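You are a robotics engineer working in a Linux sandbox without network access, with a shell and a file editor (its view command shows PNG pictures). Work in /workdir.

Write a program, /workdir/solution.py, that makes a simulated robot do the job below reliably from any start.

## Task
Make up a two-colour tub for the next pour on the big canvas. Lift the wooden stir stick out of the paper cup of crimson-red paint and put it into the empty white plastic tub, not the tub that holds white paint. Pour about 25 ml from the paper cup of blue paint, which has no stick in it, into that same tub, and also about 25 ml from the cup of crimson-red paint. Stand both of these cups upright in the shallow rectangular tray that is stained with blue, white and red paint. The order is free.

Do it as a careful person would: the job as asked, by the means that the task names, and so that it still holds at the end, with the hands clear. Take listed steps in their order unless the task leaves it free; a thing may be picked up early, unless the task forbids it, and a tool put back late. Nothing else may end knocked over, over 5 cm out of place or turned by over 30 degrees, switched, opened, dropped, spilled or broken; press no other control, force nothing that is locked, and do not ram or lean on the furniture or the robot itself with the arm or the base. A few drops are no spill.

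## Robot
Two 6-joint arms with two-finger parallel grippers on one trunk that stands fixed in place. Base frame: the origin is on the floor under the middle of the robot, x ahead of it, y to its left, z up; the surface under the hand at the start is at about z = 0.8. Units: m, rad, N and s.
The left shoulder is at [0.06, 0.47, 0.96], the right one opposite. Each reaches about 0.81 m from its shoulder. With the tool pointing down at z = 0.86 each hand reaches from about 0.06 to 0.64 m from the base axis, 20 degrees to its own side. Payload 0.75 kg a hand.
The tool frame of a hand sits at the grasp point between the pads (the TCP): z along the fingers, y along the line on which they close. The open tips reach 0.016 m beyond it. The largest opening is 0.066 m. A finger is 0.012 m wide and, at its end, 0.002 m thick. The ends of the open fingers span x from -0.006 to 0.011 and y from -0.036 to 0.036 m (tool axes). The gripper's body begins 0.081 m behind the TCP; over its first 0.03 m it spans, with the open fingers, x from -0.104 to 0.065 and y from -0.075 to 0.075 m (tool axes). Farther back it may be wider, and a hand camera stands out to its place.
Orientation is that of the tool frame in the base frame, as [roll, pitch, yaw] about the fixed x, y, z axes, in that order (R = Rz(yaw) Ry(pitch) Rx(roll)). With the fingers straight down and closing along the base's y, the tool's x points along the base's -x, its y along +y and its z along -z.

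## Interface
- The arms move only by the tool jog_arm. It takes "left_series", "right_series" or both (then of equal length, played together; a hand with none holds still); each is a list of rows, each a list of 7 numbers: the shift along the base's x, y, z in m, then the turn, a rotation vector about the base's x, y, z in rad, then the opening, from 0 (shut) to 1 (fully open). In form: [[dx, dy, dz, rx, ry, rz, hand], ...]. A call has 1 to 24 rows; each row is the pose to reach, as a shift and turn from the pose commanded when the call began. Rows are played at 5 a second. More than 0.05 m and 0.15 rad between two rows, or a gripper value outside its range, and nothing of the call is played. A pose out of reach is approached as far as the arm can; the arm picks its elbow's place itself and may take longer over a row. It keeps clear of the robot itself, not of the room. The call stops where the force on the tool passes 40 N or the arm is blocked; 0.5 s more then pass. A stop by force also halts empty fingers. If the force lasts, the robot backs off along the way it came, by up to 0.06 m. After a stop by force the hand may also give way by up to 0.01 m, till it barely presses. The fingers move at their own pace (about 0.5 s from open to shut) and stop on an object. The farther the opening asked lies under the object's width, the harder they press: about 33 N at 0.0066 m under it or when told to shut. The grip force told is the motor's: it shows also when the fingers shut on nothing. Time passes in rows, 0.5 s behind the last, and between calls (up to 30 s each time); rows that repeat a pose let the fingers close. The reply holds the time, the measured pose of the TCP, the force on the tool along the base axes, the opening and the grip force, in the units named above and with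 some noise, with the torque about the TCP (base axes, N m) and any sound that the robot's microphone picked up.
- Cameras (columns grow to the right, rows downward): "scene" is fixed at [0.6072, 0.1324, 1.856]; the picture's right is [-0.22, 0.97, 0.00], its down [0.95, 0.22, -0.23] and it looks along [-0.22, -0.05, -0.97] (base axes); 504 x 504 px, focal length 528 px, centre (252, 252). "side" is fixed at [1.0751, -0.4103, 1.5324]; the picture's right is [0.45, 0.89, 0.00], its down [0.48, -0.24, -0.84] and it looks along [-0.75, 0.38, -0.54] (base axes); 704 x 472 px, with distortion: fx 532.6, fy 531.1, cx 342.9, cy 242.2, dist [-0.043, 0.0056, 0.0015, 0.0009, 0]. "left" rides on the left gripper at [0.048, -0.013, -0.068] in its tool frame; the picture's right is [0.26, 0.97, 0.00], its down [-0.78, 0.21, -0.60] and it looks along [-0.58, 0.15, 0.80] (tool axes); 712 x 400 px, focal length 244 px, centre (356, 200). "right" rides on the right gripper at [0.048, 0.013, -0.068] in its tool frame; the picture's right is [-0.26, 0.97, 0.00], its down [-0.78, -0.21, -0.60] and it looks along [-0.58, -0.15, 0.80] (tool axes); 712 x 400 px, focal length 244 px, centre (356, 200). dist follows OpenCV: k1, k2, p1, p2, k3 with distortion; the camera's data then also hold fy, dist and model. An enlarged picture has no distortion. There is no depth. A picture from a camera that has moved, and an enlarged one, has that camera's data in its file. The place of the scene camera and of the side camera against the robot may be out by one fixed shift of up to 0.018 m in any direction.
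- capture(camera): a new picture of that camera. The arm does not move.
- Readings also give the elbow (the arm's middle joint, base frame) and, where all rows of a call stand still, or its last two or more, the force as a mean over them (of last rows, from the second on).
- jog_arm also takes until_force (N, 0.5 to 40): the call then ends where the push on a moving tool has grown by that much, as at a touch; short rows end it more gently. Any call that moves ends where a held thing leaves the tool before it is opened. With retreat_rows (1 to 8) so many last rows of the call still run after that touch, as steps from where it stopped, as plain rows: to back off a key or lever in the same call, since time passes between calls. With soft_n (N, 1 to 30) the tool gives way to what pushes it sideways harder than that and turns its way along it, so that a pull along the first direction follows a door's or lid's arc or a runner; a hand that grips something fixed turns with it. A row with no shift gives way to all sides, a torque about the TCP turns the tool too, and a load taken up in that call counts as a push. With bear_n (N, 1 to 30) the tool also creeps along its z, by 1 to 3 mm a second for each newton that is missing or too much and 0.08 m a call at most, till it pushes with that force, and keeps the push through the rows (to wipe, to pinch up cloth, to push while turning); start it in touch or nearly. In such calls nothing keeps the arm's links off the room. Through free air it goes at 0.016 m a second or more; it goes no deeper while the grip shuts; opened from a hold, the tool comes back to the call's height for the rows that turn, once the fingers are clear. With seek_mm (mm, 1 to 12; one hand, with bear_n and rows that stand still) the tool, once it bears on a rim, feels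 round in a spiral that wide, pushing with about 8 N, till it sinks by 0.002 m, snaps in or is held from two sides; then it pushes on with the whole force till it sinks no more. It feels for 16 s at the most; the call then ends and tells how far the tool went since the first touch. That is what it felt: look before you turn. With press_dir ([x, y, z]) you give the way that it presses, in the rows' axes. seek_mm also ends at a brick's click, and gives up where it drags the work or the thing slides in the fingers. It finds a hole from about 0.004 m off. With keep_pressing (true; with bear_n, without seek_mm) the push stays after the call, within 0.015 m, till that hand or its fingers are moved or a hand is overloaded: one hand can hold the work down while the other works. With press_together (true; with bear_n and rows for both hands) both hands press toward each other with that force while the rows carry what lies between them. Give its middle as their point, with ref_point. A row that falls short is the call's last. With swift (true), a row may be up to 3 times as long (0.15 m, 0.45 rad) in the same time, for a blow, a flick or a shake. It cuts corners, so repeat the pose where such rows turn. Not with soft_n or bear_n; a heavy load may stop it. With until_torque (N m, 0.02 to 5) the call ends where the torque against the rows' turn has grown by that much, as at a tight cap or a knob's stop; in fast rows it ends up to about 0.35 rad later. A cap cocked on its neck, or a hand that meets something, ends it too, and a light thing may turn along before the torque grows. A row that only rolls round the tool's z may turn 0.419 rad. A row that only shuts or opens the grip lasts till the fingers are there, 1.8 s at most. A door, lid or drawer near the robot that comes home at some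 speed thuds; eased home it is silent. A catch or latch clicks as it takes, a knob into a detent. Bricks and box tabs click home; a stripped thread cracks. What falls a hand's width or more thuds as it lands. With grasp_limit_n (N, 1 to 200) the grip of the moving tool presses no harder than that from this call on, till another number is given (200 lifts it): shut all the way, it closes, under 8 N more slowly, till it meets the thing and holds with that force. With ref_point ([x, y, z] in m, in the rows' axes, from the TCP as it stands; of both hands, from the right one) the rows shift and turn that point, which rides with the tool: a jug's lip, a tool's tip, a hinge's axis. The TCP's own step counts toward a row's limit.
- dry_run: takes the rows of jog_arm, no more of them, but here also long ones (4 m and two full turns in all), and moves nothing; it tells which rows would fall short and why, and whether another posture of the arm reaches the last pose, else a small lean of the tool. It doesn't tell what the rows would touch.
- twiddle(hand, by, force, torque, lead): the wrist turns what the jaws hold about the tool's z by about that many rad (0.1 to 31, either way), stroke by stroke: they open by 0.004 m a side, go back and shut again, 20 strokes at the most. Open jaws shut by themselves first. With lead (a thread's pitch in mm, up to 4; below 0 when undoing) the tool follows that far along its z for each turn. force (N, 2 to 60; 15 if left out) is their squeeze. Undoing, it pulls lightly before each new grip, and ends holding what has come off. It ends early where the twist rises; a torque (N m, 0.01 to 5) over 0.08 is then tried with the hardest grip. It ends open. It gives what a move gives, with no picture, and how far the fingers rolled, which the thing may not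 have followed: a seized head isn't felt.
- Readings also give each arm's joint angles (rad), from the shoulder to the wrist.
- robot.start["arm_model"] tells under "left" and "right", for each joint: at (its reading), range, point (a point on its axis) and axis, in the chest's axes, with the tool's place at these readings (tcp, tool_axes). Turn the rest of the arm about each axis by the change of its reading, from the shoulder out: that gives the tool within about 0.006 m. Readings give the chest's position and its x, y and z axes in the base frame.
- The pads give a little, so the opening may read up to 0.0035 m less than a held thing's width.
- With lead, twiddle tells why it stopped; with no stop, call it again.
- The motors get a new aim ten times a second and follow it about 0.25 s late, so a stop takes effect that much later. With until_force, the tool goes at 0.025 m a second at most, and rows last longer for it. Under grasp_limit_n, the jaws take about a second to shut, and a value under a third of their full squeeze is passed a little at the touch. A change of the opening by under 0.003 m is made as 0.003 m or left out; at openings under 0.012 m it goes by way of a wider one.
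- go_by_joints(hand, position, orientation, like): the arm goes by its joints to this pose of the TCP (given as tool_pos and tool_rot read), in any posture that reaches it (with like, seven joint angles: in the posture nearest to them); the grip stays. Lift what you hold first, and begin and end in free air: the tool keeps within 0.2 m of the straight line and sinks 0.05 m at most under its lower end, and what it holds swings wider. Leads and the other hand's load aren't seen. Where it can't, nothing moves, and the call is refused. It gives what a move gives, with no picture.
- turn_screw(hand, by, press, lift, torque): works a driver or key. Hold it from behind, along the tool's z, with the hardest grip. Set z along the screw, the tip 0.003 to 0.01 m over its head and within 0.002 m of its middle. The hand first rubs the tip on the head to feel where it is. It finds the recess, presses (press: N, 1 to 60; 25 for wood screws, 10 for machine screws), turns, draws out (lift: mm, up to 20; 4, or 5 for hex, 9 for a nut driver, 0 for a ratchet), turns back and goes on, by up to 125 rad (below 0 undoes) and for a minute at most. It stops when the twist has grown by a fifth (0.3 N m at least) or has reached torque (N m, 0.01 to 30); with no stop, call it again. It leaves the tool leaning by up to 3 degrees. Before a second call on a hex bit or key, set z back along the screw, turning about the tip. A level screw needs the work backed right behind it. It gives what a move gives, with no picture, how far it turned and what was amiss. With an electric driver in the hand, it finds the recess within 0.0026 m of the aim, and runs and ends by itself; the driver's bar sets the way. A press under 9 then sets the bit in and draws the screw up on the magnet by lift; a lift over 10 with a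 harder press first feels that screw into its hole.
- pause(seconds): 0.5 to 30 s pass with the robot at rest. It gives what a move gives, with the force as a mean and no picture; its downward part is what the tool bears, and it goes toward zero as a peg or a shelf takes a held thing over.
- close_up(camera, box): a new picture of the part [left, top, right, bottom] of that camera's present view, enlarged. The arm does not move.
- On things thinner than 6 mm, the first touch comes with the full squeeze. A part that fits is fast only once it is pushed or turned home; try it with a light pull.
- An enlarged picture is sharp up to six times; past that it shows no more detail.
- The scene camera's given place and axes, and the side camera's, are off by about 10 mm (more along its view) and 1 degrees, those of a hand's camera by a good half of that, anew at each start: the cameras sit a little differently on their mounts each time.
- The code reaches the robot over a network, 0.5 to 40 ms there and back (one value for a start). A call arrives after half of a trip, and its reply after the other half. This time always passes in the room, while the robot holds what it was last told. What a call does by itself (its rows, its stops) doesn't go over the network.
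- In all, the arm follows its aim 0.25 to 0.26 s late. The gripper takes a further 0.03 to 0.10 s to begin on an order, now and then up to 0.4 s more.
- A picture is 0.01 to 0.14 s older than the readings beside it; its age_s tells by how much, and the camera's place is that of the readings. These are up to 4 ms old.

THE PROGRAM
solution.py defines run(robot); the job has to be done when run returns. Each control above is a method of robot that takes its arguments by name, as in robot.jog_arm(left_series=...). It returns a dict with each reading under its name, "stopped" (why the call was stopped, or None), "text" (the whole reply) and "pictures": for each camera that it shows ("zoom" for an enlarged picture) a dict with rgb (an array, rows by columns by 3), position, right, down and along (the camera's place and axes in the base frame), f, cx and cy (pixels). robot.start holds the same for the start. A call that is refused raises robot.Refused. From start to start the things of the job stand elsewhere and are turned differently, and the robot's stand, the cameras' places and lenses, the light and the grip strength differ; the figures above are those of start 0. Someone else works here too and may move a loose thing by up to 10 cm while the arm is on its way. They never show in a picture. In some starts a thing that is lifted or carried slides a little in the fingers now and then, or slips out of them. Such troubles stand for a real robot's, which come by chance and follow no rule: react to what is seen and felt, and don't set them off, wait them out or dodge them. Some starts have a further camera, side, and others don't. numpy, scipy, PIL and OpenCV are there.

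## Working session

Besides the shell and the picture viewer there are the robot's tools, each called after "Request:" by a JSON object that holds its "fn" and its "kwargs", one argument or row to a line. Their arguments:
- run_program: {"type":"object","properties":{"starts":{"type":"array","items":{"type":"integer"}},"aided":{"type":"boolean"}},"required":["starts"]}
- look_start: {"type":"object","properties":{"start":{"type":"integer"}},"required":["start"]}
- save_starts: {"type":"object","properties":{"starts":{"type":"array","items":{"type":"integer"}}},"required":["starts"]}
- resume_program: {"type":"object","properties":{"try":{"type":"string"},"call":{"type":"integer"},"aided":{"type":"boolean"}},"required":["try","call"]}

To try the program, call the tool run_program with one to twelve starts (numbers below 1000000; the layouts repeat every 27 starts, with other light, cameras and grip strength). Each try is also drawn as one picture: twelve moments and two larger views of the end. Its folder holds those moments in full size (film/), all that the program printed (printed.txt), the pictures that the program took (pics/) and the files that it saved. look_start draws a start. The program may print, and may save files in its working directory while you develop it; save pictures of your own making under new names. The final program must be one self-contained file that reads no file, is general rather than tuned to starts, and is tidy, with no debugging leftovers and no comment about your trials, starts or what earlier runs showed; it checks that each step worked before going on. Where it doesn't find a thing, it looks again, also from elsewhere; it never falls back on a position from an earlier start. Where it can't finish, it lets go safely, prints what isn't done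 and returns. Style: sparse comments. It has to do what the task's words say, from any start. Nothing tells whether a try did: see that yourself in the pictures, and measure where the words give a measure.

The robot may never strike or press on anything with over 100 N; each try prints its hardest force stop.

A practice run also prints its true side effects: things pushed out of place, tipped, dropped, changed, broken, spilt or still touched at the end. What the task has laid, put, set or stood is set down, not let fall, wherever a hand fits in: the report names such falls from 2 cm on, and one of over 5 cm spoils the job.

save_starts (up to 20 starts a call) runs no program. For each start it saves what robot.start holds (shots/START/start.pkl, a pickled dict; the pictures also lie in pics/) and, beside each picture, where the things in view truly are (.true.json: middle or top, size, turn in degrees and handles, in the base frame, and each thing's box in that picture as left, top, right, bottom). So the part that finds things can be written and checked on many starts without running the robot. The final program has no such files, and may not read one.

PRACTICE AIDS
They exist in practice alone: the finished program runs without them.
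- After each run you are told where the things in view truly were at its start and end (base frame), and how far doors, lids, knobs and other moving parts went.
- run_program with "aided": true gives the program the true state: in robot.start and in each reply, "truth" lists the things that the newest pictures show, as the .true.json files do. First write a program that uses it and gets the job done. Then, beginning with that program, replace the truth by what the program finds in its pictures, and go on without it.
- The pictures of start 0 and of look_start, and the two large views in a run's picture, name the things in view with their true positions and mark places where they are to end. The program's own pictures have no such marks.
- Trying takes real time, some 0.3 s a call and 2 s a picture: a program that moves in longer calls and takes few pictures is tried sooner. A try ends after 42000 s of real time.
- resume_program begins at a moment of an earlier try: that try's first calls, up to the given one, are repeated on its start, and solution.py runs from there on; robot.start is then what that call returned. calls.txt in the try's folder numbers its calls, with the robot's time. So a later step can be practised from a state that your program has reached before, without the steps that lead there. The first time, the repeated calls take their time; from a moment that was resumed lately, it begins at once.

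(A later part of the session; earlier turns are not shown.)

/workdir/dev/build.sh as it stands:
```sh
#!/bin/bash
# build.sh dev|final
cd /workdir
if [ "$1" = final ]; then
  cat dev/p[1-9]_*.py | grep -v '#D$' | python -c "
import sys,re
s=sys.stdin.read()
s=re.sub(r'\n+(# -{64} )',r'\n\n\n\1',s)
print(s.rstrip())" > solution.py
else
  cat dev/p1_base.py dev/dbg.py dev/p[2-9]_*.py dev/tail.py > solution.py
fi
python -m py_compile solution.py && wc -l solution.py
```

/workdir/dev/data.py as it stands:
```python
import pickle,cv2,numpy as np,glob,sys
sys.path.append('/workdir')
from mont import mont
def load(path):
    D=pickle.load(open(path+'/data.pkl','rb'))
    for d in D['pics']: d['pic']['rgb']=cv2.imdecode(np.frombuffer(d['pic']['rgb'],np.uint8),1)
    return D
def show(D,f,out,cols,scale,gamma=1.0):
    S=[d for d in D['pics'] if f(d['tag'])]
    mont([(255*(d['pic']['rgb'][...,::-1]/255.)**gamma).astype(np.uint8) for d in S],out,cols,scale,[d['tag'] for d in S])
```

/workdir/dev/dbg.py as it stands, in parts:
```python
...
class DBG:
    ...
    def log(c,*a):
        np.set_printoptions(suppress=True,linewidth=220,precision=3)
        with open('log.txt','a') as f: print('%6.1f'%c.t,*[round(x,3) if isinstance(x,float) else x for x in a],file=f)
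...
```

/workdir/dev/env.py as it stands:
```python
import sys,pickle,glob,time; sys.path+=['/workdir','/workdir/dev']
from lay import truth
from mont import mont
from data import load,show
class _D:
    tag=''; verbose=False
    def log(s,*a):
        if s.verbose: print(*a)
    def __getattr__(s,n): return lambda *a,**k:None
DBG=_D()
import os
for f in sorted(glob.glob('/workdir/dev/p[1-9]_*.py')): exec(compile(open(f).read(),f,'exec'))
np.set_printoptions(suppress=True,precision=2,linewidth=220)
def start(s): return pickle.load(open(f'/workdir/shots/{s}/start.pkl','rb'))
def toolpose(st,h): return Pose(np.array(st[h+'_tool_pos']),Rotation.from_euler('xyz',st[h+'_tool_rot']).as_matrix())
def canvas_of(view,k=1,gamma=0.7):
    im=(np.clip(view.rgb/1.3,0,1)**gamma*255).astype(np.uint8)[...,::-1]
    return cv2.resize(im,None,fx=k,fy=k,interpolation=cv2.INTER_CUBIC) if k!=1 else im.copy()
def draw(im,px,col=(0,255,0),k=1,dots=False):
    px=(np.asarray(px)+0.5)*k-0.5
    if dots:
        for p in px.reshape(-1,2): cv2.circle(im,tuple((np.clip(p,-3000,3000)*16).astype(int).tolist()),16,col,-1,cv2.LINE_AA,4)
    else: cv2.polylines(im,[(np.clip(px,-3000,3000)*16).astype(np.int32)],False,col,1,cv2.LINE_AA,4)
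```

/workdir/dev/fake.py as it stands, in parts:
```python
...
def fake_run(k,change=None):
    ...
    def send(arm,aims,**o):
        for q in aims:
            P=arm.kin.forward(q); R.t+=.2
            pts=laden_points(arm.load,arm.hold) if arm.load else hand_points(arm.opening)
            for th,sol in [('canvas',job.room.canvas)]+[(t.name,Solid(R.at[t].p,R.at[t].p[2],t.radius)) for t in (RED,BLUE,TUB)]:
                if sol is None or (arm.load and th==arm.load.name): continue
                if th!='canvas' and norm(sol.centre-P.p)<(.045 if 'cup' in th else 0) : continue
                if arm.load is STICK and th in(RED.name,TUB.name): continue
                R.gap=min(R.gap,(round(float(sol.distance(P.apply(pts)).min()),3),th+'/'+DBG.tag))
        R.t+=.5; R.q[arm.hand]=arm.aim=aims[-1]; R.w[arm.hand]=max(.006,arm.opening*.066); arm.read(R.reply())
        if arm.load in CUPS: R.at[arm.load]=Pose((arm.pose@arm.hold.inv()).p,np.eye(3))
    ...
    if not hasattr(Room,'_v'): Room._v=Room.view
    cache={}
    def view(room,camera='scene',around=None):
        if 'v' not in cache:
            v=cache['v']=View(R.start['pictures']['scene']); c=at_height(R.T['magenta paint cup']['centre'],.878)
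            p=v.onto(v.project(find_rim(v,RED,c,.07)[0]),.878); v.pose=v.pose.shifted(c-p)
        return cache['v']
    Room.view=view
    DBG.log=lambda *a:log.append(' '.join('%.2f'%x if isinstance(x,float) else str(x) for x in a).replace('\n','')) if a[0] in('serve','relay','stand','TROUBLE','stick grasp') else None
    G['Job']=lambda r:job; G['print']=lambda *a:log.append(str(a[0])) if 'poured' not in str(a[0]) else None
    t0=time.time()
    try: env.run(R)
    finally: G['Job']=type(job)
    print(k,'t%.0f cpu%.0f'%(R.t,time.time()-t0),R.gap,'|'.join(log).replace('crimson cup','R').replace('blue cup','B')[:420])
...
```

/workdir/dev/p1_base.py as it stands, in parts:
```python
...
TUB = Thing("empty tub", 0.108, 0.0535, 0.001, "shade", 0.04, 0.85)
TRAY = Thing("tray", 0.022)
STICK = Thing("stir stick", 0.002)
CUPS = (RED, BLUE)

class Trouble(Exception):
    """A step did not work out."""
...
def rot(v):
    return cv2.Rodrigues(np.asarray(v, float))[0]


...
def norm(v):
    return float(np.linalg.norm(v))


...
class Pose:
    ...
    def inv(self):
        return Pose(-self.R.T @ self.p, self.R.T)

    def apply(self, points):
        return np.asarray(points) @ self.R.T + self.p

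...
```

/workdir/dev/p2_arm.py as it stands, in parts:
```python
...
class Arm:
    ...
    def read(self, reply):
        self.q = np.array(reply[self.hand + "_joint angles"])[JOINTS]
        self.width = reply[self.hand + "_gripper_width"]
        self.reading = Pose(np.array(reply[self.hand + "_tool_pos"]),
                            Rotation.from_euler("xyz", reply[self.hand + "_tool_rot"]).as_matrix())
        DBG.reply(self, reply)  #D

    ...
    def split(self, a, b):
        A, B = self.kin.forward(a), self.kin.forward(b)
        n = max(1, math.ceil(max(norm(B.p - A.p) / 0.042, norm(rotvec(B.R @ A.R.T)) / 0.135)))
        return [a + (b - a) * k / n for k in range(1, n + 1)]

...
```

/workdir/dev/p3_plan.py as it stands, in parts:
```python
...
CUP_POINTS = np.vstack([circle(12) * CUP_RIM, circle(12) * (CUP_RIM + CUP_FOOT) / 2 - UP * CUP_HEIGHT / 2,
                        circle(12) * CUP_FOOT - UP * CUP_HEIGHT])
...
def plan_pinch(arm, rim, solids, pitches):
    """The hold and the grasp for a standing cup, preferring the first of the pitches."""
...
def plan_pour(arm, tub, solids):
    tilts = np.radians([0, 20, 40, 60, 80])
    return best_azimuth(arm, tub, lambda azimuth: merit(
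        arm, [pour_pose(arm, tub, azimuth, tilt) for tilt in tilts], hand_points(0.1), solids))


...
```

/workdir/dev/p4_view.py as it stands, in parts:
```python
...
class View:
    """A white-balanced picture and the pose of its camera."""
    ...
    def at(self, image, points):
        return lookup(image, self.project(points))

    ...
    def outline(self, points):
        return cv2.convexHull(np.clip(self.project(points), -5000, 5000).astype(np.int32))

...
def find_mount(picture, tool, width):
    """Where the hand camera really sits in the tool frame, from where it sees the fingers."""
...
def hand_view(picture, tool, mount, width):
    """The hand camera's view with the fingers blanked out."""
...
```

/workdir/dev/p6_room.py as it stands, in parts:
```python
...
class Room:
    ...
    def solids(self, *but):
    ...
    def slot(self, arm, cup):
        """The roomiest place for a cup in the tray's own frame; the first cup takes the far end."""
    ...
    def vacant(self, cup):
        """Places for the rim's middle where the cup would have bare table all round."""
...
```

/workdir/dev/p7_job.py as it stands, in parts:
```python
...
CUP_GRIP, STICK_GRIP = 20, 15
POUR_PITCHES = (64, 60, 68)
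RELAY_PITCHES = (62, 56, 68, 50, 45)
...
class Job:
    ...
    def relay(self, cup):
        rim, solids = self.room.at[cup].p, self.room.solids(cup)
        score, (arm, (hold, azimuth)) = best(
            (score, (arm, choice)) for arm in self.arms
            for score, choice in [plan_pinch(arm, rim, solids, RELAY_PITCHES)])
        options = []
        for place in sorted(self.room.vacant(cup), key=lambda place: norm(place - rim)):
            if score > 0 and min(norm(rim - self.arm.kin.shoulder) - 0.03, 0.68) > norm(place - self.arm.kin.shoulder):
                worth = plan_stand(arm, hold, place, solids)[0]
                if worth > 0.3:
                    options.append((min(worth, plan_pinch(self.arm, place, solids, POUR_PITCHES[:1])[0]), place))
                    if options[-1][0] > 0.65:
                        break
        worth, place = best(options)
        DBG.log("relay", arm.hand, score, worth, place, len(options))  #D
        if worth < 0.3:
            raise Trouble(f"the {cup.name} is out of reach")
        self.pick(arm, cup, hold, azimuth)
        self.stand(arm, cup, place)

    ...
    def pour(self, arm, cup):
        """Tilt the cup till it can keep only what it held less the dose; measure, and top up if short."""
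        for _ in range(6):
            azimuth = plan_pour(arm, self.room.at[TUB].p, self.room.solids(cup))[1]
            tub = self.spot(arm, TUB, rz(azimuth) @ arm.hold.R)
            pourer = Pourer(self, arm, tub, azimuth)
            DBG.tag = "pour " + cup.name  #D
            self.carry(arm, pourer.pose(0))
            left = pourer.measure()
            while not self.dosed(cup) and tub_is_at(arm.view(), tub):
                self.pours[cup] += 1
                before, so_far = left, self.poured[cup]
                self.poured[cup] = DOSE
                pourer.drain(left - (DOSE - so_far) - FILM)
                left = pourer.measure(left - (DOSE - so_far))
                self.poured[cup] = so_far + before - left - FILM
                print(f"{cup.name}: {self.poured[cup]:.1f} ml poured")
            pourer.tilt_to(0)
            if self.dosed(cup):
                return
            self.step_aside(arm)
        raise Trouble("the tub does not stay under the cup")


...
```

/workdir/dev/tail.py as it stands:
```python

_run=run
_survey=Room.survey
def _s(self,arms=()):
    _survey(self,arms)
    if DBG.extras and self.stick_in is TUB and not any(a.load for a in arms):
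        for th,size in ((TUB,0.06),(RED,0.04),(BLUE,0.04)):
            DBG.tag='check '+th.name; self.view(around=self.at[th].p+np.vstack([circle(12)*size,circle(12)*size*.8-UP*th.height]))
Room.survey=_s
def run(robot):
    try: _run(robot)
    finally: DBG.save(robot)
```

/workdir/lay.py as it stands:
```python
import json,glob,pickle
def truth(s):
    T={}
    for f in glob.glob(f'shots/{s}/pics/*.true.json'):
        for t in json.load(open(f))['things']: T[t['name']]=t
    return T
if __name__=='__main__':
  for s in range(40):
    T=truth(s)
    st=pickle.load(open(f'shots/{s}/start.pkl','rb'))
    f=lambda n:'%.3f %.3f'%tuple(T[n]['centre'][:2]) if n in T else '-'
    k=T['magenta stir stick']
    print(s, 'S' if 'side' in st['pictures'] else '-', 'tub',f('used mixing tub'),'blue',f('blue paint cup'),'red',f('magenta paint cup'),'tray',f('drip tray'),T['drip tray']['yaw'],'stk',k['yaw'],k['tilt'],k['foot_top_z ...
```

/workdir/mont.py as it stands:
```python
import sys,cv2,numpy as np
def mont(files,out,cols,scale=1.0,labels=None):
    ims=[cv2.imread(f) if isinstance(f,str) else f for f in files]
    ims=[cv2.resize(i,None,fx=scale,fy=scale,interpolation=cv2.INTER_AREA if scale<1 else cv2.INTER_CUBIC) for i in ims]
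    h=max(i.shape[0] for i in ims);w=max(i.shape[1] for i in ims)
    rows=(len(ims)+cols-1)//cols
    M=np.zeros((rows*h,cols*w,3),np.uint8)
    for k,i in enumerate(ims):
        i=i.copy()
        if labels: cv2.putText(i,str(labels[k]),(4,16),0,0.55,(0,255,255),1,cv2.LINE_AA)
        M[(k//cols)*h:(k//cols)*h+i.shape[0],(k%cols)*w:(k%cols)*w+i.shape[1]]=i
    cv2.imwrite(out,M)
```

```bash
cd /workdir; sed -i "s/if arm.load is STICK and th in(RED.name,TUB.name): continue/if (arm.load is STICK or DBG.tag=='stick over') and th in(RED.name,TUB.name): continue/" dev/fake.py; python dev/fake.py "range(27)" | sed 's/stick grasp/sg/; s/ 0.88\]/]/g; s/serve //g; s/\[1. 0. 0.\]//' | cut -c1-300
```

```text
0 t255 cpu1 (0.01, 'crimson cup/near') sg 0.67 |R 0.41|stand [0.53 0.1 ] 0.66|B 0.65|stand [0.51 0.2 ] 0.92|Done.
1 t153 cpu2 (0.01, 'crimson cup/near') sg 0.67 |R 0.41|stand [0.53 0.1 ] 0.94|B -0.33|relay right 0.70 -0.14 [0.35 0.  ] 2|the B is out of reach|TROUBLE the B is out of reach|B -0.33|relay right 0.70 -0.14 [0.35 0.  ] 2|the B is out of reach|TROUBLE the B is out of reach|B -0.33|relay right 0.70 -0.
2 t292 cpu1 (0.009, 'blue cup/near') sg 0.67 |R 0.41|stand [0.53 0.1 ] 0.96|B -1.00|relay right 0.70 0.66 [ 0.35 -0.12 ] 37|stand [ 0.35 -0.12 ] 0.97|B 0.66|stand [0.51 0.2 ] 0.99|Done.
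3 t262 cpu1 (0.01, 'crimson cup/near') sg 0.67 |R 0.41|stand [0.53 0.1 ] 1.00|B 0.38|stand [0.51 0.2 ] 0.99|Done.
4 t285 cpu1 (0.009, 'blue cup/near') sg 0.68 |R 0.42|stand [0.53 0.1 ] 0.96|B -1.00|relay right 0.70 0.68 [ 0.47 -0.04 ] 8|stand [ 0.47 -0.04 ] 1.00|B 0.68|stand [0.51 0.2 ] 0.94|Done.
5 t321 cpu1 (0.006, 'crimson cup/near') sg 0.56 |R -1.00|relay left 0.47 0.70 [0.65 0.18] 2|stand [0.65 0.18] 0.99|R 0.70|stand [0.53 0.06] 0.80|B -1.00|relay right 0.70 0.34 [ 0.35 -0.13 ] 35|stand [ 0.35 -0.13 ] 0.97|B 0.34|stand [0.51 0.15] 0.99|Done.
6 t295 cpu1 (0.009, 'blue cup/near') sg 0.67 |R 0.41|stand [0.53 0.1 ] 0.97|B -1.00|relay right 0.70 0.67 [ 0.35 -0.12 ] 45|stand [ 0.35 -0.12 ] 0.97|B 0.67|stand [0.51 0.2 ] 0.99|Done.
7 t256 cpu1 (0.01, 'crimson cup/near') sg 0.67 |R 0.41|stand [0.53 0.1 ] 0.97|B 0.49|stand [0.51 0.2 ] 0.96|Done.
8 t256 cpu1 (0.01, 'crimson cup/near') sg 0.67 |R 0.41|stand [0.53 0.1 ] 0.96|B 0.69|stand [0.51 0.2 ] 0.97|Done.
9 t255 cpu1 (0.01, 'blue cup/near') sg 0.67 |R 0.41|stand [0.53 0.07] 0.79|B 0.64|stand [0.52 0.16] 0.95|Done.
10 t253 cpu1 (0.01, 'crimson cup/near') sg 0.67 |R 0.42|stand [0.52 0.11] 0.95|B 0.55|stand [0.5  0.2 ] 0.95|Done.
11 t257 cpu1 (0.01, 'crimson cup/near') sg 0.85 |R 0.63|stand [0.52 0.14] 0.98|B 0.70|stand [0.51 0.23] 0.94|Done.
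12 t257 cpu1 (0.01, 'crimson cup/near') sg 0.67 |R 0.42|stand [0.53 0.1 ] 0.99|B 0.51|stand [0.51 0.2 ] 0.95|Done.
13 t258 cpu1 (0.01, 'blue cup/near') sg 0.67 |R 0.41|stand [0.53 0.1 ] 0.96|B 0.54|stand [0.51 0.2 ] 0.97|Done.
14 t259 cpu1 (0.01, 'blue cup/near') sg 0.85 |R 0.64|stand [0.52 0.13] 0.99|B 0.64|stand [0.43 0.15] 0.93|Done.
15 t252 cpu1 (0.01, 'crimson cup/near') sg 0.67 |R 0.41|stand [0.53 0.1 ] 0.88|B 0.50|stand [0.51 0.2 ] 0.95|Done.
16 t252 cpu1 (0.01, 'crimson cup/near') sg 0.85 |R 0.63|stand [0.53 0.16] 0.82|B 0.70|stand [0.51 0.24] 0.93|Done.
17 t291 cpu1 (0.009, 'blue cup/near') sg 0.67 |R 0.41|stand [0.53 0.1 ] 0.99|B -1.00|relay right 0.70 0.62 [0.51 0.  ] 34|stand [0.51 0.  ] 0.83|B 0.62|stand [0.51 0.2 ] 0.99|Done.
18 t289 cpu1 (0.009, 'blue cup/near') sg 0.67 |R 0.41|stand [0.53 0.1 ] 0.97|B -1.00|relay right 0.70 0.67 [ 0.47 -0.04 ] 5|stand [ 0.47 -0.04 ] 1.00|B 0.67|stand [0.51 0.2 ] 0.97|Done.
19 t294 cpu1 (0.009, 'blue cup/near') sg 0.67 |R 0.41|stand [0.53 0.1 ] 0.97|B -1.00|relay right 0.70 0.66 [ 0.35 -0.12 ] 43|stand [ 0.35 -0.12 ] 0.97|B 0.66|stand [0.51 0.2 ] 0.99|Done.
20 t288 cpu1 (0.009, 'blue cup/near') sg 0.85 |R 0.64|stand [0.51 0.14] 0.98|B -1.00|relay right 0.70 0.70 [0.51 0.  ] 8|stand [0.51 0.  ] 0.83|B 0.70|stand [0.5  0.23] 0.93|Done.
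21 t287 cpu1 (0.009, 'blue cup/near') sg 0.67 |R 0.41|stand [0.53 0.1 ] 0.96|B 0.27|relay right 0.70 0.70 [0.51 0.  ] 31|stand [0.51 0.  ] 0.83|B 0.70|stand [0.51 0.2 ] 0.97|Done.
22 t259 cpu1 (0.01, 'crimson cup/near') sg 0.85 |R 0.64|stand [0.53 0.16] 0.98|B 0.70|stand [0.51 0.24] 0.98|Done.
23 t288 cpu1 (0.009, 'blue cup/near') sg 0.67 |R 0.41|stand [0.52 0.13] 0.97|B -1.00|relay right 0.70 0.67 [ 0.44 -0.06 ] 4|stand [ 0.44 -0.06 ] 0.99|B 0.67|stand [0.51 0.22] 0.98|Done.
24 t319 cpu1 (0.006, 'crimson cup/near') sg 0.56 |R -1.00|relay left 0.47 0.70 [0.65 0.18] 2|stand [0.65 0.18] 0.99|R 0.70|stand [0.54 0.07] 0.70|B -0.23|relay right 0.70 0.33 [ 0.35 -0.1  ] 22|stand [ 0.35 -0.1  ] 0.97|B 0.36|stand [0.51 0.16] 0.98|Done.
25 t293 cpu1 (0.009, 'blue cup/near') sg 0.67 |R 0.41|stand [0.53 0.1 ] 0.97|B -0.19|relay right 0.70 0.44 [ 0.35 -0.1  ] 19|stand [ 0.35 -0.1  ] 0.97|B 0.46|stand [0.51 0.2 ] 1.00|Done.
26 t159 cpu3 (0.01, 'crimson cup/near') sg 0.67 |R 0.42|stand [0.52 0.06] 0.97|B -1.00|relay right 0.70 0.23 [ 0.33 -0.13 ] 16|the B is out of reach|TROUBLE the B is out of reach|B -1.00|relay right 0.70 0.23 [ 0.33 -0.13 ] 16|the B is out of reach|TROUBLE the B is out of reach|B -1.00|relay right 0
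```

```bash
cd /workdir; sed -i 's/^CUPS = (RED, BLUE)/CUPS = (BLUE, RED)/' dev/p1_base.py; python - <<'E'
s=open('/workdir/dev/p7_job.py').read()
s=s.replace("if score > 0 and min(norm(rim - self.arm.kin.shoulder) - 0.03, 0.68) > norm(place - self.arm.kin.shoulder):","if score > 0 and norm(place - rim) > 0.03 and norm(place - self.arm.kin.shoulder) < 0.68:")
s=s.replace("POUR_PITCHES = (64, 60, 68)","POUR_PITCHES = (64, 60, 68, 72)")
s=s.replace("plan_pinch(self.arm, place, solids, POUR_PITCHES[:1])","plan_pinch(self.arm, place, solids, POUR_PITCHES)")
s=s.replace('''            azimuth = plan_pour(arm, self.room.at[TUB].p, self.room.solids(cup))[1]
''','''            score, azimuth = plan_pour(arm, self.room.at[TUB].p, self.room.solids(cup))
            DBG.log("pour", score)  #D
            if score < 0:
                raise Trouble("the tub is out of reach")
''')
open('/workdir/dev/p7_job.py','w').write(s)
E
sed -i "s/'serve','relay'/'pour','serve','relay'/" dev/fake.py
python dev/fake.py "range(27)" | sed 's/stick grasp/sg/; s/ 0.88\]/]/g; s/serve //g; s/\[1. 0. 0.\]//; s/stand \[[^]]*\]/st/g' | cut -c1-260
```

```text
0 t255 cpu1 (0.01, 'crimson cup/near') sg 0.67 |B 0.65|pour 1.00|st 0.69|R 0.41|pour 1.00|st 0.80|Done.
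1 t289 cpu2 (0.009, 'blue cup/near') sg 0.67 |B -0.05|relay right 0.70 0.70 [ 0.35 -0.09 ] 35|st 0.97|B 0.70|pour 1.00|st 0.88|R 0.41|pour 1.00|st 0.97|Done.
2 t292 cpu2 (0.009, 'blue cup/near') sg 0.67 |B -1.00|relay right 0.70 0.66 [ 0.35 -0.12 ] 37|st 0.97|B 0.66|pour 0.94|st 0.88|R 0.41|pour 1.00|st 0.98|Done.
3 t262 cpu1 (0.01, 'crimson cup/near') sg 0.67 |B 0.38|pour 0.95|st 1.00|R 0.41|pour 1.00|st 0.98|Done.
4 t285 cpu1 (0.009, 'blue cup/near') sg 0.68 |B -1.00|relay right 0.70 0.68 [ 0.47 -0.04 ] 8|st 1.00|B 0.68|pour 1.00|st 0.95|R 0.42|pour 1.00|st 0.95|Done.
5 t321 cpu2 (0.006, 'crimson cup/near') sg 0.56 |B -1.00|relay right 0.70 0.34 [ 0.35 -0.13 ] 35|st 0.97|B 0.34|pour 0.94|st 0.80|R -1.00|relay left 0.47 0.70 [0.65 0.18] 2|st 0.99|R 0.70|pour 0.94|st 0.99|Done.
6 t295 cpu2 (0.009, 'blue cup/near') sg 0.67 |B -1.00|relay right 0.70 0.67 [ 0.35 -0.12 ] 45|st 0.97|B 0.67|pour 0.99|st 0.97|R 0.41|pour 1.00|st 0.98|Done.
7 t256 cpu1 (0.01, 'crimson cup/near') sg 0.67 |B 0.55|pour 0.71|st 1.00|R 0.41|pour 1.00|st 0.97|Done.
8 t257 cpu1 (0.01, 'crimson cup/near') sg 0.67 |B 0.69|pour 1.00|st 0.93|R 0.41|pour 1.00|st 0.97|Done.
9 t255 cpu1 (0.01, 'blue cup/near') sg 0.67 |B 0.64|pour 1.00|st 0.79|R 0.41|pour 1.00|st 0.95|Done.
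10 t251 cpu1 (0.01, 'crimson cup/near') sg 0.67 |B 0.58|pour 0.71|st 0.90|R 0.42|pour 1.00|st 0.95|Done.
11 t255 cpu1 (0.01, 'crimson cup/near') sg 0.85 |B 0.70|pour 1.00|st 0.99|R 0.63|pour 1.00|st 0.95|Done.
12 t256 cpu1 (0.01, 'crimson cup/near') sg 0.67 |B 0.51|pour 1.00|st 1.00|R 0.42|pour 1.00|st 0.95|Done.
13 t257 cpu1 (0.01, 'blue cup/near') sg 0.67 |B 0.54|pour 1.00|st 0.96|R 0.41|pour 1.00|st 0.97|Done.
14 t258 cpu1 (0.01, 'blue cup/near') sg 0.85 |B 0.64|pour 1.00|st 0.99|R 0.64|pour 1.00|st 0.93|Done.
15 t252 cpu1 (0.01, 'crimson cup/near') sg 0.67 |B 0.56|pour 0.69|st 0.77|R 0.41|pour 1.00|st 0.95|Done.
16 t252 cpu1 (0.01, 'crimson cup/near') sg 0.85 |B 0.70|pour 1.00|st 0.88|R 0.63|pour 1.00|st 0.93|Done.
17 t291 cpu2 (0.009, 'blue cup/near') sg 0.67 |B -1.00|relay right 0.70 0.64 [ 0.5  -0.03 ] 43|st 1.00|B 0.64|pour 1.00|st 0.99|R 0.41|pour 1.00|st 0.98|Done.
18 t288 cpu1 (0.009, 'blue cup/near') sg 0.67 |B -1.00|relay right 0.70 0.67 [ 0.47 -0.04 ] 5|st 1.00|B 0.67|pour 1.00|st 0.97|R 0.41|pour 1.00|st 0.97|Done.
19 t293 cpu2 (0.009, 'blue cup/near') sg 0.67 |B -1.00|relay right 0.70 0.66 [ 0.35 -0.12 ] 43|st 0.97|B 0.66|pour 0.96|st 0.96|R 0.41|pour 1.00|st 0.98|Done.
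20 t287 cpu1 (0.009, 'blue cup/near') sg 0.85 |B -1.00|relay right 0.70 0.70 [0.51 0.  ] 8|st 0.83|B 0.70|pour 1.00|st 1.00|R 0.64|pour 1.00|st 0.93|Done.
21 t287 cpu2 (0.009, 'blue cup/near') sg 0.67 |B 0.27|relay right 0.70 0.70 [0.51 0.  ] 38|st 0.83|B 0.70|pour 1.00|st 0.88|R 0.41|pour 1.00|st 0.97|Done.
22 t259 cpu1 (0.01, 'crimson cup/near') sg 0.85 |B 0.70|pour 1.00|st 0.98|R 0.64|pour 1.00|st 0.98|Done.
23 t287 cpu1 (0.009, 'blue cup/near') sg 0.67 |B -1.00|relay right 0.70 0.67 [ 0.44 -0.06 ] 4|st 0.99|B 0.67|pour 1.00|st 0.96|R 0.41|pour 1.00|st 0.98|Done.
24 t320 cpu2 (0.006, 'crimson cup/near') sg 0.56 |B -0.23|relay right 0.70 0.61 [ 0.35 -0.12 ] 32|st 0.97|B 0.61|pour 0.95|st 0.70|R -1.00|relay left 0.47 0.70 [0.65 0.18] 2|st 0.99|R 0.70|pour 0.95|st 0.98|Done.
25 t295 cpu1 (0.009, 'blue cup/near') sg 0.67 |B -0.19|relay right 0.70 0.64 [ 0.35 -0.12 ] 34|st 0.97|B 0.64|pour 1.00|st 0.97|R 0.41|pour 1.00|st 0.98|Done.
26 t55 cpu4 (0.029, 'crimson cup/near') sg 0.67 |B -1.00|relay right 0.70 0.23 [ 0.33 -0.13 ] 16|the B is out of reach|TROUBLE the B is out of reach|B -1.00|relay right 0.70 0.23 [ 0.33 -0.13 ] 16|the B is out of reach|TROUBLE the B is out of reach|B -1.00|rel
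```

```bash
cd /workdir; python - <<'E'
s=open('/workdir/dev/p7_job.py').read()
s=s.replace('''        options = []
        for place in sorted(self.room.vacant(cup), key=lambda place: norm(place - rim)):
''','''        places = sorted(self.room.vacant(cup), key=lambda place: norm(place - rim))
        options = []
        for place in places + [self.room.at[TRAY].apply(self.room.slot(self.arm, cup))]:
''')
open('/workdir/dev/p7_job.py','w').write(s)
E
python dev/fake.py "[5,26,32]" | sed 's/stick grasp/sg/; s/ 0.88\]/]/g; s/serve //g; s/\[1. 0. 0.\]//; s/stand \[[^]]*\]/st/g' | cut -c1-260; dev/build.sh dev
```

```text
5 t321 cpu2 (0.006, 'crimson cup/near') sg 0.56 |B -1.00|relay right 0.70 0.34 [ 0.35 -0.13 ] 35|st 0.97|B 0.34|pour 0.94|st 0.80|R -1.00|relay left 0.47 0.70 [0.65 0.18] 2|st 0.99|R 0.70|pour 0.94|st 0.99|Done.
26 t55 cpu4 (0.029, 'crimson cup/near') sg 0.67 |B -1.00|relay right 0.70 0.23 [ 0.33 -0.13 ] 16|the B is out of reach|TROUBLE the B is out of reach|B -1.00|relay right 0.70 0.23 [ 0.33 -0.13 ] 16|the B is out of reach|TROUBLE the B is out of reach|B -1.00|rel
32 t317 cpu2 (0.006, 'crimson cup/near') sg 0.56 |B -1.00|relay right 0.70 0.31 [ 0.5  -0.04 ] 33|st 1.00|B 0.31|pour 0.94|st 0.80|R -1.00|relay left 0.47 0.70 [0.65 0.18] 3|st 0.99|R 0.70|pour 0.94|st 0.99|Done.
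1581 solution.py
```

Request:
{"fn": "run_program", "kwargs": {
  "starts": [0,5],
  "aided": true
}}

```text
start 0: the program ran to its end; ended at 857 s after 405 calls; force stops 0; side effects: none; picture: runs/011_start0/film.png
truly, at the start (base frame, m): magenta stir stick middle [0.675, 0.238, 0.867], turned 148.0 degrees; used mixing tub middle [0.38, 0.211, 0.854], turned -11.0 degrees; blue paint cup middle [0.462, -0.049, 0.839], turned -48.0 degrees; drip tray middle [0.52, 0.15, 0.811], turned 90.0 degrees; magenta paint cup middle [0.693, 0.227, 0.839], turned 90.0 degrees; white stir stick middle [0.427, -0.441, 0.861], turned 109.0 degrees; white paint tub middle [0.43, -0.45, 0.854], turned 90.0 degrees; airbrush trigger middle [0.512, 0.315, 0.811], slid to -0.0 (shut 0.0, open 0.003); airbrush middle [0.522, 0.342, 0.808], turned 179.0 degrees
truly, at the end (base frame, m): magenta stir stick middle [0.371, 0.212, 0.861], turned 157.0 degrees; used mixing tub middle [0.38, 0.21, 0.854], turned -11.0 degrees; blue paint cup middle [0.537, 0.109, 0.843], turned -96.0 degrees; drip tray middle [0.52, 0.15, 0.811], turned 90.0 degrees; magenta paint cup middle [0.689, 0.235, 0.839], turned -33.0 degrees; white stir stick middle [0.427, -0.441, 0.861], turned 109.0 degrees; white paint tub middle [0.43, -0.45, 0.854], turned 90.0 degrees; white paint bottle cap middle [0.368, -0.87, 0.951], turned 130.0 degrees; white paint bottle middle [0.368, -0.87, 0.878], turned 130.0 degrees
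truly, parts that move: airbrush trigger slides from 0 (shut) to 3 (open) mm: -0 at the start, -0 to -0 on the way, -0 at the end
blue cup: 25.9 ml poured
crimson cup: 25.2 ml poured
the left arm cannot follow this path
the left arm cannot follow this path
the left arm cannot follow this path
the left arm cannot follow this path
the left arm cannot follow this path
the left arm cannot follow this path
the left arm cannot follow this path
the left arm cannot follow this path
Not done: standing the crimson cup in the tray

start 5: the program ran to its end; ended at 130 s after 76 calls; force stops 0; side effects: none; picture: runs/011_start5/film.png
truly, at the start (base frame, m): magenta stir stick middle [0.675, 0.188, 0.867], turned 148.0 degrees; used mixing tub middle [0.349, 0.062, 0.854], turned 168.0 degrees; blue paint cup middle [0.536, -0.097, 0.839], turned -114.0 degrees; drip tray middle [0.52, 0.1, 0.811], turned 90.0 degrees; magenta paint cup middle [0.693, 0.177, 0.839], turned 90.0 degrees; blue stir stick middle [0.39, -0.2, 0.801], turned 90.0 degrees; airbrush trigger middle [0.512, 0.265, 0.811], slid to -0.0 (shut 0.0, open 0.003); airbrush middle [0.522, 0.292, 0.808], turned 179.0 degrees
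truly, at the end (base frame, m): magenta stir stick middle [0.343, 0.069, 0.861], turned 126.0 degrees; used mixing tub middle [0.349, 0.062, 0.854], turned 168.0 degrees; blue paint cup middle [0.536, -0.097, 0.839], turned -114.0 degrees; drip tray middle [0.52, 0.1, 0.811], turned 90.0 degrees; magenta paint cup middle [0.692, 0.178, 0.839], turned 90.0 degrees; white paint tub middle [0.43, -0.5, 0.854], turned 90.0 degrees; white paint bottle cap middle [0.368, -0.92, 0.951], turned 130.0 degrees
truly, parts that move: airbrush trigger slides from 0 (shut) to 3 (open) mm: -0 at the start, -0 to -0 on the way, -0 at the end
the blue cup is out of reach
the blue cup is out of reach
the blue cup is out of reach
the blue cup is out of reach
the blue cup is out of reach
the blue cup is out of reach
the blue cup is out of reach
the blue cup is out of reach
Not done: pouring from the blue cup; pouring from the crimson cup; standing the blue cup in the tray; standing the crimson cup in the tray
```

```bash
cd /workdir; head -95 runs/011_start0/log.txt | cut -c1-210
```

```text
   4.6 mount left [ 0.045 -0.014 -0.066] 0.955
   9.3 mount right [ 0.054  0.017 -0.069] 0.966
   9.3 find crimson cup [0.695 0.236 0.787] 0.87
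   9.3 find blue cup [ 0.452 -0.058  0.815] 0.91
   9.3 find empty tub [0.368 0.214 0.847] 0.88
   9.3 find tray [0.519 0.153 0.807] 0.78
   9.3 survey crimson cup [-0.005  0.   ] blue cup [-0.001  0.002] empty tub [ 0.002 -0.002] tray [-0.     0.003]
  18.4 find empty tub [0.379 0.217 0.895] 0.87
  21.6 find empty tub [0.381 0.191 0.867] 0.79
  23.6 find tray [0.54  0.135 0.827] 0.64
  27.4 find crimson cup [0.696 0.225 0.884] 0.84
  27.4 find empty tub [0.334 0.143 0.885] 0.31
  27.4 find tray [0.525 0.165 0.808] 0.82
  27.4 calibrated [-0.948  0.769 -7.374] [ 0.006 -0.005] [[-6.0, 0.0, -4.0], [-15.0, -5.0, -49.0], [4.0, 1.0, -6.0], [1.0, 6.0, 4.0], [2.0, -1.0, -2.0]]
  32.3 find crimson cup [0.701 0.23  0.797] 0.86
  32.3 find blue cup [ 0.458 -0.063  0.815] 0.92
  32.3 find empty tub [0.374 0.209 0.845] 0.87
  32.3 find tray [0.525 0.148 0.806] 0.79
  32.3 survey crimson cup [ 0.001 -0.005] blue cup [ 0.005 -0.003] empty tub [ 0.009 -0.007] tray [ 0.006 -0.003]
  32.3 find crimson cup [0.694 0.219 0.898] 0.91
  32.3 leaning crimson cup [0.642 0.255 0.928] 148.0 1.0
  32.3 stick grasp 0.661 [1. 0. 0.]
  40.6 find crimson cup [0.687 0.225 0.881] 0.9
  40.6 leaning crimson cup [0.633 0.259 0.931] 149.0 0.99
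  42.9 find crimson cup [0.687 0.225 0.88 ] 0.92
  42.9 leaning crimson cup [0.635 0.26  0.93 ] 145.0 0.99
  50.6 in hand 1.0
  63.5 find empty tub [0.379 0.205 0.915] 0.88
  65.1 in hand 1.0
  65.1 find empty tub [0.378 0.205 0.913] 0.8
  76.8 find empty tub [0.378 0.204 0.913] 0.85
  76.8 leaning empty tub [0.323 0.226 0.923] 158.0 1.0
  81.0 find crimson cup [0.704 0.233 0.74 ] 0.96
  81.0 find blue cup [ 0.458 -0.063  0.816] 0.92
  81.0 find empty tub [0.377 0.207 0.863] 0.83
  81.0 find tray [0.525 0.148 0.807] 0.78
  81.0 survey crimson cup [-0.    -0.007] blue cup [ 0.005 -0.003] empty tub [ 0.007 -0.007] tray [ 0.006 -0.003]
  81.0 serve blue cup 0.64
  91.6 find blue cup [ 0.46  -0.054  0.882] 0.92
  96.0 find blue cup [ 0.459 -0.053  0.879] 0.93
 101.2 MOVED blue paint cup [0.462, -0.049, 0.839] -48.0 -> [0.463, -0.057, 0.84] -62.0 1 near
 101.2 hold shut w 0.005 sure 0.982 dp [-5.8  0.7  3.3] dr [ 0.1 -0.7 -0. ] ([0.463, -0.057, 0.84], 1)
 103.7 pour 0.998
 110.8 find empty tub [0.382 0.208 0.913] 0.85
 119.0 hold pour blue cup w 0.005 sure 0.976 dp [ 1.   0.8 -0.5] dr [-0.  -3.1 -0. ] ([0.342, 0.187, 0.984], 21)
 119.0 paint [ 21.772  21.277 -79.93   54.906] 64.682 0.458
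 125.3 hold pour blue cup w 0.005 sure 0.955 dp [-0.4 -0.3 -0.4] dr [ 0.   1.7 -0. ] ([0.338, 0.185, 0.984], 46)
 125.3 paint [ 47.458  47.01  -90.636  55.717] 61.841 0.658
 125.3 floor [0.005 0.007] 0.97
 129.1 drain [ 65.702  65.879 -90.22 ] ([0.337, 0.186, 0.979], 65)
 171.9 hold pour blue cup w 0.005 sure 0.965 dp [-0.1  0.1 -0.1] dr [ 0.1 -0.2 -0. ] ([0.344, 0.185, 0.981], 54)
 171.9 paint [ 55.447  54.859 -91.759  64.113] 34.975 0.312
 183.7 find tray [0.519 0.153 0.82 ] 0.78
 183.7 stand [0.533 0.109 0.881] 0.772
 186.7 hold stand w 0.005 sure 0.988 dp [-0.1 -0.3  0.5] dr [-0.1  0.1 -0. ] ([0.537, 0.109, 0.884], 2)
 190.6 placed [0.532 0.11  0.881] ([0.536, 0.11, 0.844], 2)
 201.1 find crimson cup [0.701 0.23  0.789] 0.96
 201.1 find blue cup [0.531 0.103 0.757] 0.91
 201.1 find empty tub [0.377 0.207 0.865] 0.84
 201.1 find tray [0.526 0.147 0.809] 0.83
 201.1 survey crimson cup [ 0.001 -0.005] blue cup [ 0.003 -0.004] empty tub [ 0.007 -0.006] tray [ 0.007 -0.003]
 201.1 serve crimson cup 0.358
 210.6 find crimson cup [0.692 0.223 0.885] 0.98
 214.1 find crimson cup [0.691 0.223 0.882] 0.97
 221.9 MOVED magenta paint cup [0.693, 0.227, 0.839] 90.0 -> [0.7, 0.221, 0.842] 77.0 5 near
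 221.9 hold shut w 0.004 sure 0.974 dp [-6.7  1.   2.2] dr [ 3.5 -4.2 -0. ] ([0.7, 0.221, 0.842], 5)
 224.4 pour 0.998
 229.2 find empty tub [0.383 0.208 0.912] 0.87
 237.4 hold pour crimson cup w 0.004 sure 0.971 dp [ 0.5  0.4 -0.1] dr [ 0.  -1.3  0. ] ([0.342, 0.188, 0.981], 21)
 237.4 paint [ 21.772  21.858 -84.198  52.291] 73.962 0.379
 243.6 hold pour crimson cup w 0.004 sure 0.967 dp [-0.3 -0.2 -0.4] dr [ 0.1  0.8 -0. ] ([0.337, 0.186, 0.984], 43)
 243.6 paint [ 44.843  44.187 -91.698  54.326] 66.728 0.486
 243.6 floor [0.004 0.003] 0.98
 247.6 drain [ 64.038  64.296 -89.809] ([0.339, 0.186, 0.979], 63)
 290.1 hold pour crimson cup w 0.004 sure 0.973 dp [-0.3 -0.2 -0.2] dr [0.1 0.6 0. ] ([0.343, 0.185, 0.982], 51)
 290.1 paint [ 53.815  53.122 -93.839  62.247] 40.479 0.279
 303.3 find tray [0.515 0.149 0.833] 0.0
 307.2 find blue cup [0.532 0.102 0.774] 0.91
 307.2 find empty tub [0.375 0.207 0.857] 0.82
 307.2 find tray [0.526 0.147 0.81 ] 0.83
 307.2 survey crimson cup [ 0.094 -0.18 ] blue cup [ 0.003 -0.005] empty tub [ 0.008 -0.007] tray [ 0.007 -0.003]
 307.2 TROUBLE the left arm cannot follow this path
 326.2 find crimson cup [0.711 0.225 0.792] 0.96
 326.2 find blue cup [0.531 0.103 0.76 ] 0.91
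 326.2 find empty tub [0.377 0.207 0.865] 0.84
 326.2 find tray [0.526 0.147 0.809] 0.84
 326.2 survey crimson cup [ 0.001 -0.006] blue cup [ 0.003 -0.004] empty tub [ 0.007 -0.006] tray [ 0.007 -0.004]
 326.2 serve crimson cup -1.002
 326.2 relay left 0.518 0.651 [0.675 0.24  0.878] 1
 334.7 find crimson cup [0.7   0.219 0.884] 0.99
 339.0 find crimson cup [0.699 0.22  0.881] 0.96
 349.9 hold shut w 0.003 sure 0.959 dp [-6.7  0.3  6. ] dr [ 2.5 -2.1 -0. ] ([0.71, 0.22, 0.841], 3)
 352.5 stand [0.675 0.24  0.878] 0.998
 354.4 hold stand w 0.003 sure 0.963 dp [-0.4 -0.1  0.1] dr [-0.1  0.9 -0. ] ([0.676, 0.244, 0.873], 3)
 359.0 placed [0.675 0.239 0.88 ] ([0.678, 0.243, 0.84], 1)
```

```bash
cd /workdir; grep -v " find " runs/011_start5/log.txt | head -24 | cut -c1-230
```

```text
   4.6 mount left [ 0.043 -0.01  -0.067] 0.923
   9.6 mount right [ 0.041  0.009 -0.067] 0.973
   9.6 survey crimson cup [-0.008 -0.012] blue cup [-0.007 -0.013] empty tub [-0.009 -0.014] tray [-0.006 -0.011]
  29.4 calibrated [-0.153  2.015 -1.22 ] [0.013 0.011] [[2.0, -1.0, -6.0], [-2.0, -0.0, -5.0], [-3.0, -0.0, -1.0], [-5.0, 1.0, 11.0], [2.0, -5.0, -11.0], [5.0, 2.0, -4.0], [-1.0, 1.0, 4.0], [2.0, 1.0, -3.0]]
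  34.9 survey crimson cup [ 0.005 -0.001] blue cup [ 0.006 -0.002] empty tub [ 0.004 -0.003] tray [ 0.007 -0.001]
  34.9 leaning crimson cup [0.644 0.211 0.928] 147.0 1.0
  34.9 stick grasp 0.589 [1. 0. 0.]
  43.9 leaning crimson cup [0.634 0.207 0.931] 149.0 0.98
  46.5 leaning crimson cup [0.635 0.209 0.929] 144.0 0.99
  58.8 in hand 1.0
  74.6 in hand 1.0
  86.6 leaning empty tub [0.313 0.106 0.922] 126.0 1.0
  91.8 survey crimson cup [ 0.005 -0.001] blue cup [ 0.006 -0.003] empty tub [ 0.008 -0.005] tray [ 0.007 -0.001]
  91.8 serve blue cup -1.002
  91.8 relay right 0.7 0.194 [ 0.345 -0.135  0.878] 31
  91.8 TROUBLE the blue cup is out of reach
  91.8 survey crimson cup [ 0.005 -0.001] blue cup [ 0.006 -0.003] empty tub [ 0.009 -0.005] tray [ 0.007 -0.001]
  91.8 serve blue cup -1.002
  91.8 relay right 0.7 0.195 [ 0.345 -0.135  0.878] 31
  91.8 TROUBLE the blue cup is out of reach
  91.8 survey crimson cup [ 0.005 -0.001] blue cup [ 0.006 -0.002] empty tub [ 0.009 -0.005] tray [ 0.007 -0.001]
  91.8 serve blue cup -1.002
  91.8 relay right 0.7 0.195 [ 0.345 -0.135  0.878] 31
  91.8 TROUBLE the blue cup is out of reach
```

```bash
cd /workdir; cat > dev/ds.py <<'E'
from env import *
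def hand_pics(pattern,f):
    """yield run,d,view"""
    for r in sorted(sum([glob.glob(p) for p in pattern.split()],[])):
        if not os.path.exists(r+'/data.pkl'): continue
        D=load(r); st=D['start']; M={}
        for d in D['pics']:
            if not f(d['tag']): continue
            if 'hand' not in d: yield r,d,View(d['pic']); continue
            h=d['hand']
            if 'mnt' in d: M[h]=Pose(*d['mnt'])
            if h not in M: M[h]=find_mount(st['pictures'][h],toolpose(st,h),st[h+'_gripper_width'])[0]
            d['mount']=M[h]; d['tool']=Pose(d['p'],d['R']@rot(d['twist']))
            v=hand_view(d['pic'],d['tool'],M[h],d['width'])
            if d.get('load') in('crimson cup','blue cup') and not d['zoom']:
                cv2.fillConvexPoly(v.clear,v.outline((d['tool']@Pose(*d['hold0']).inv()).apply(CUP_POINTS*[1.08,1.08,1])),0)
            yield r,d,v
RUNS='runs/009_* runs/010_*'
E
cat > dev/a.py <<'E'
from ds import *
ims=[];lab=[]
for r,d,v in hand_pics('runs/011_start0',lambda t:t in('spot tray','','drained')):
    if 'hand' not in d or d['t']>310: continue
    im=canvas_of(v); im[v.clear<.5]=im[v.clear<.5]*0.7; ims.append(im); lab.append('%s %.0f'%(d['tag'],d['t']))
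mont(ims,'m1.png',3,0.75,lab)
E
python dev/a.py && echo ok
```

```text
ok
```

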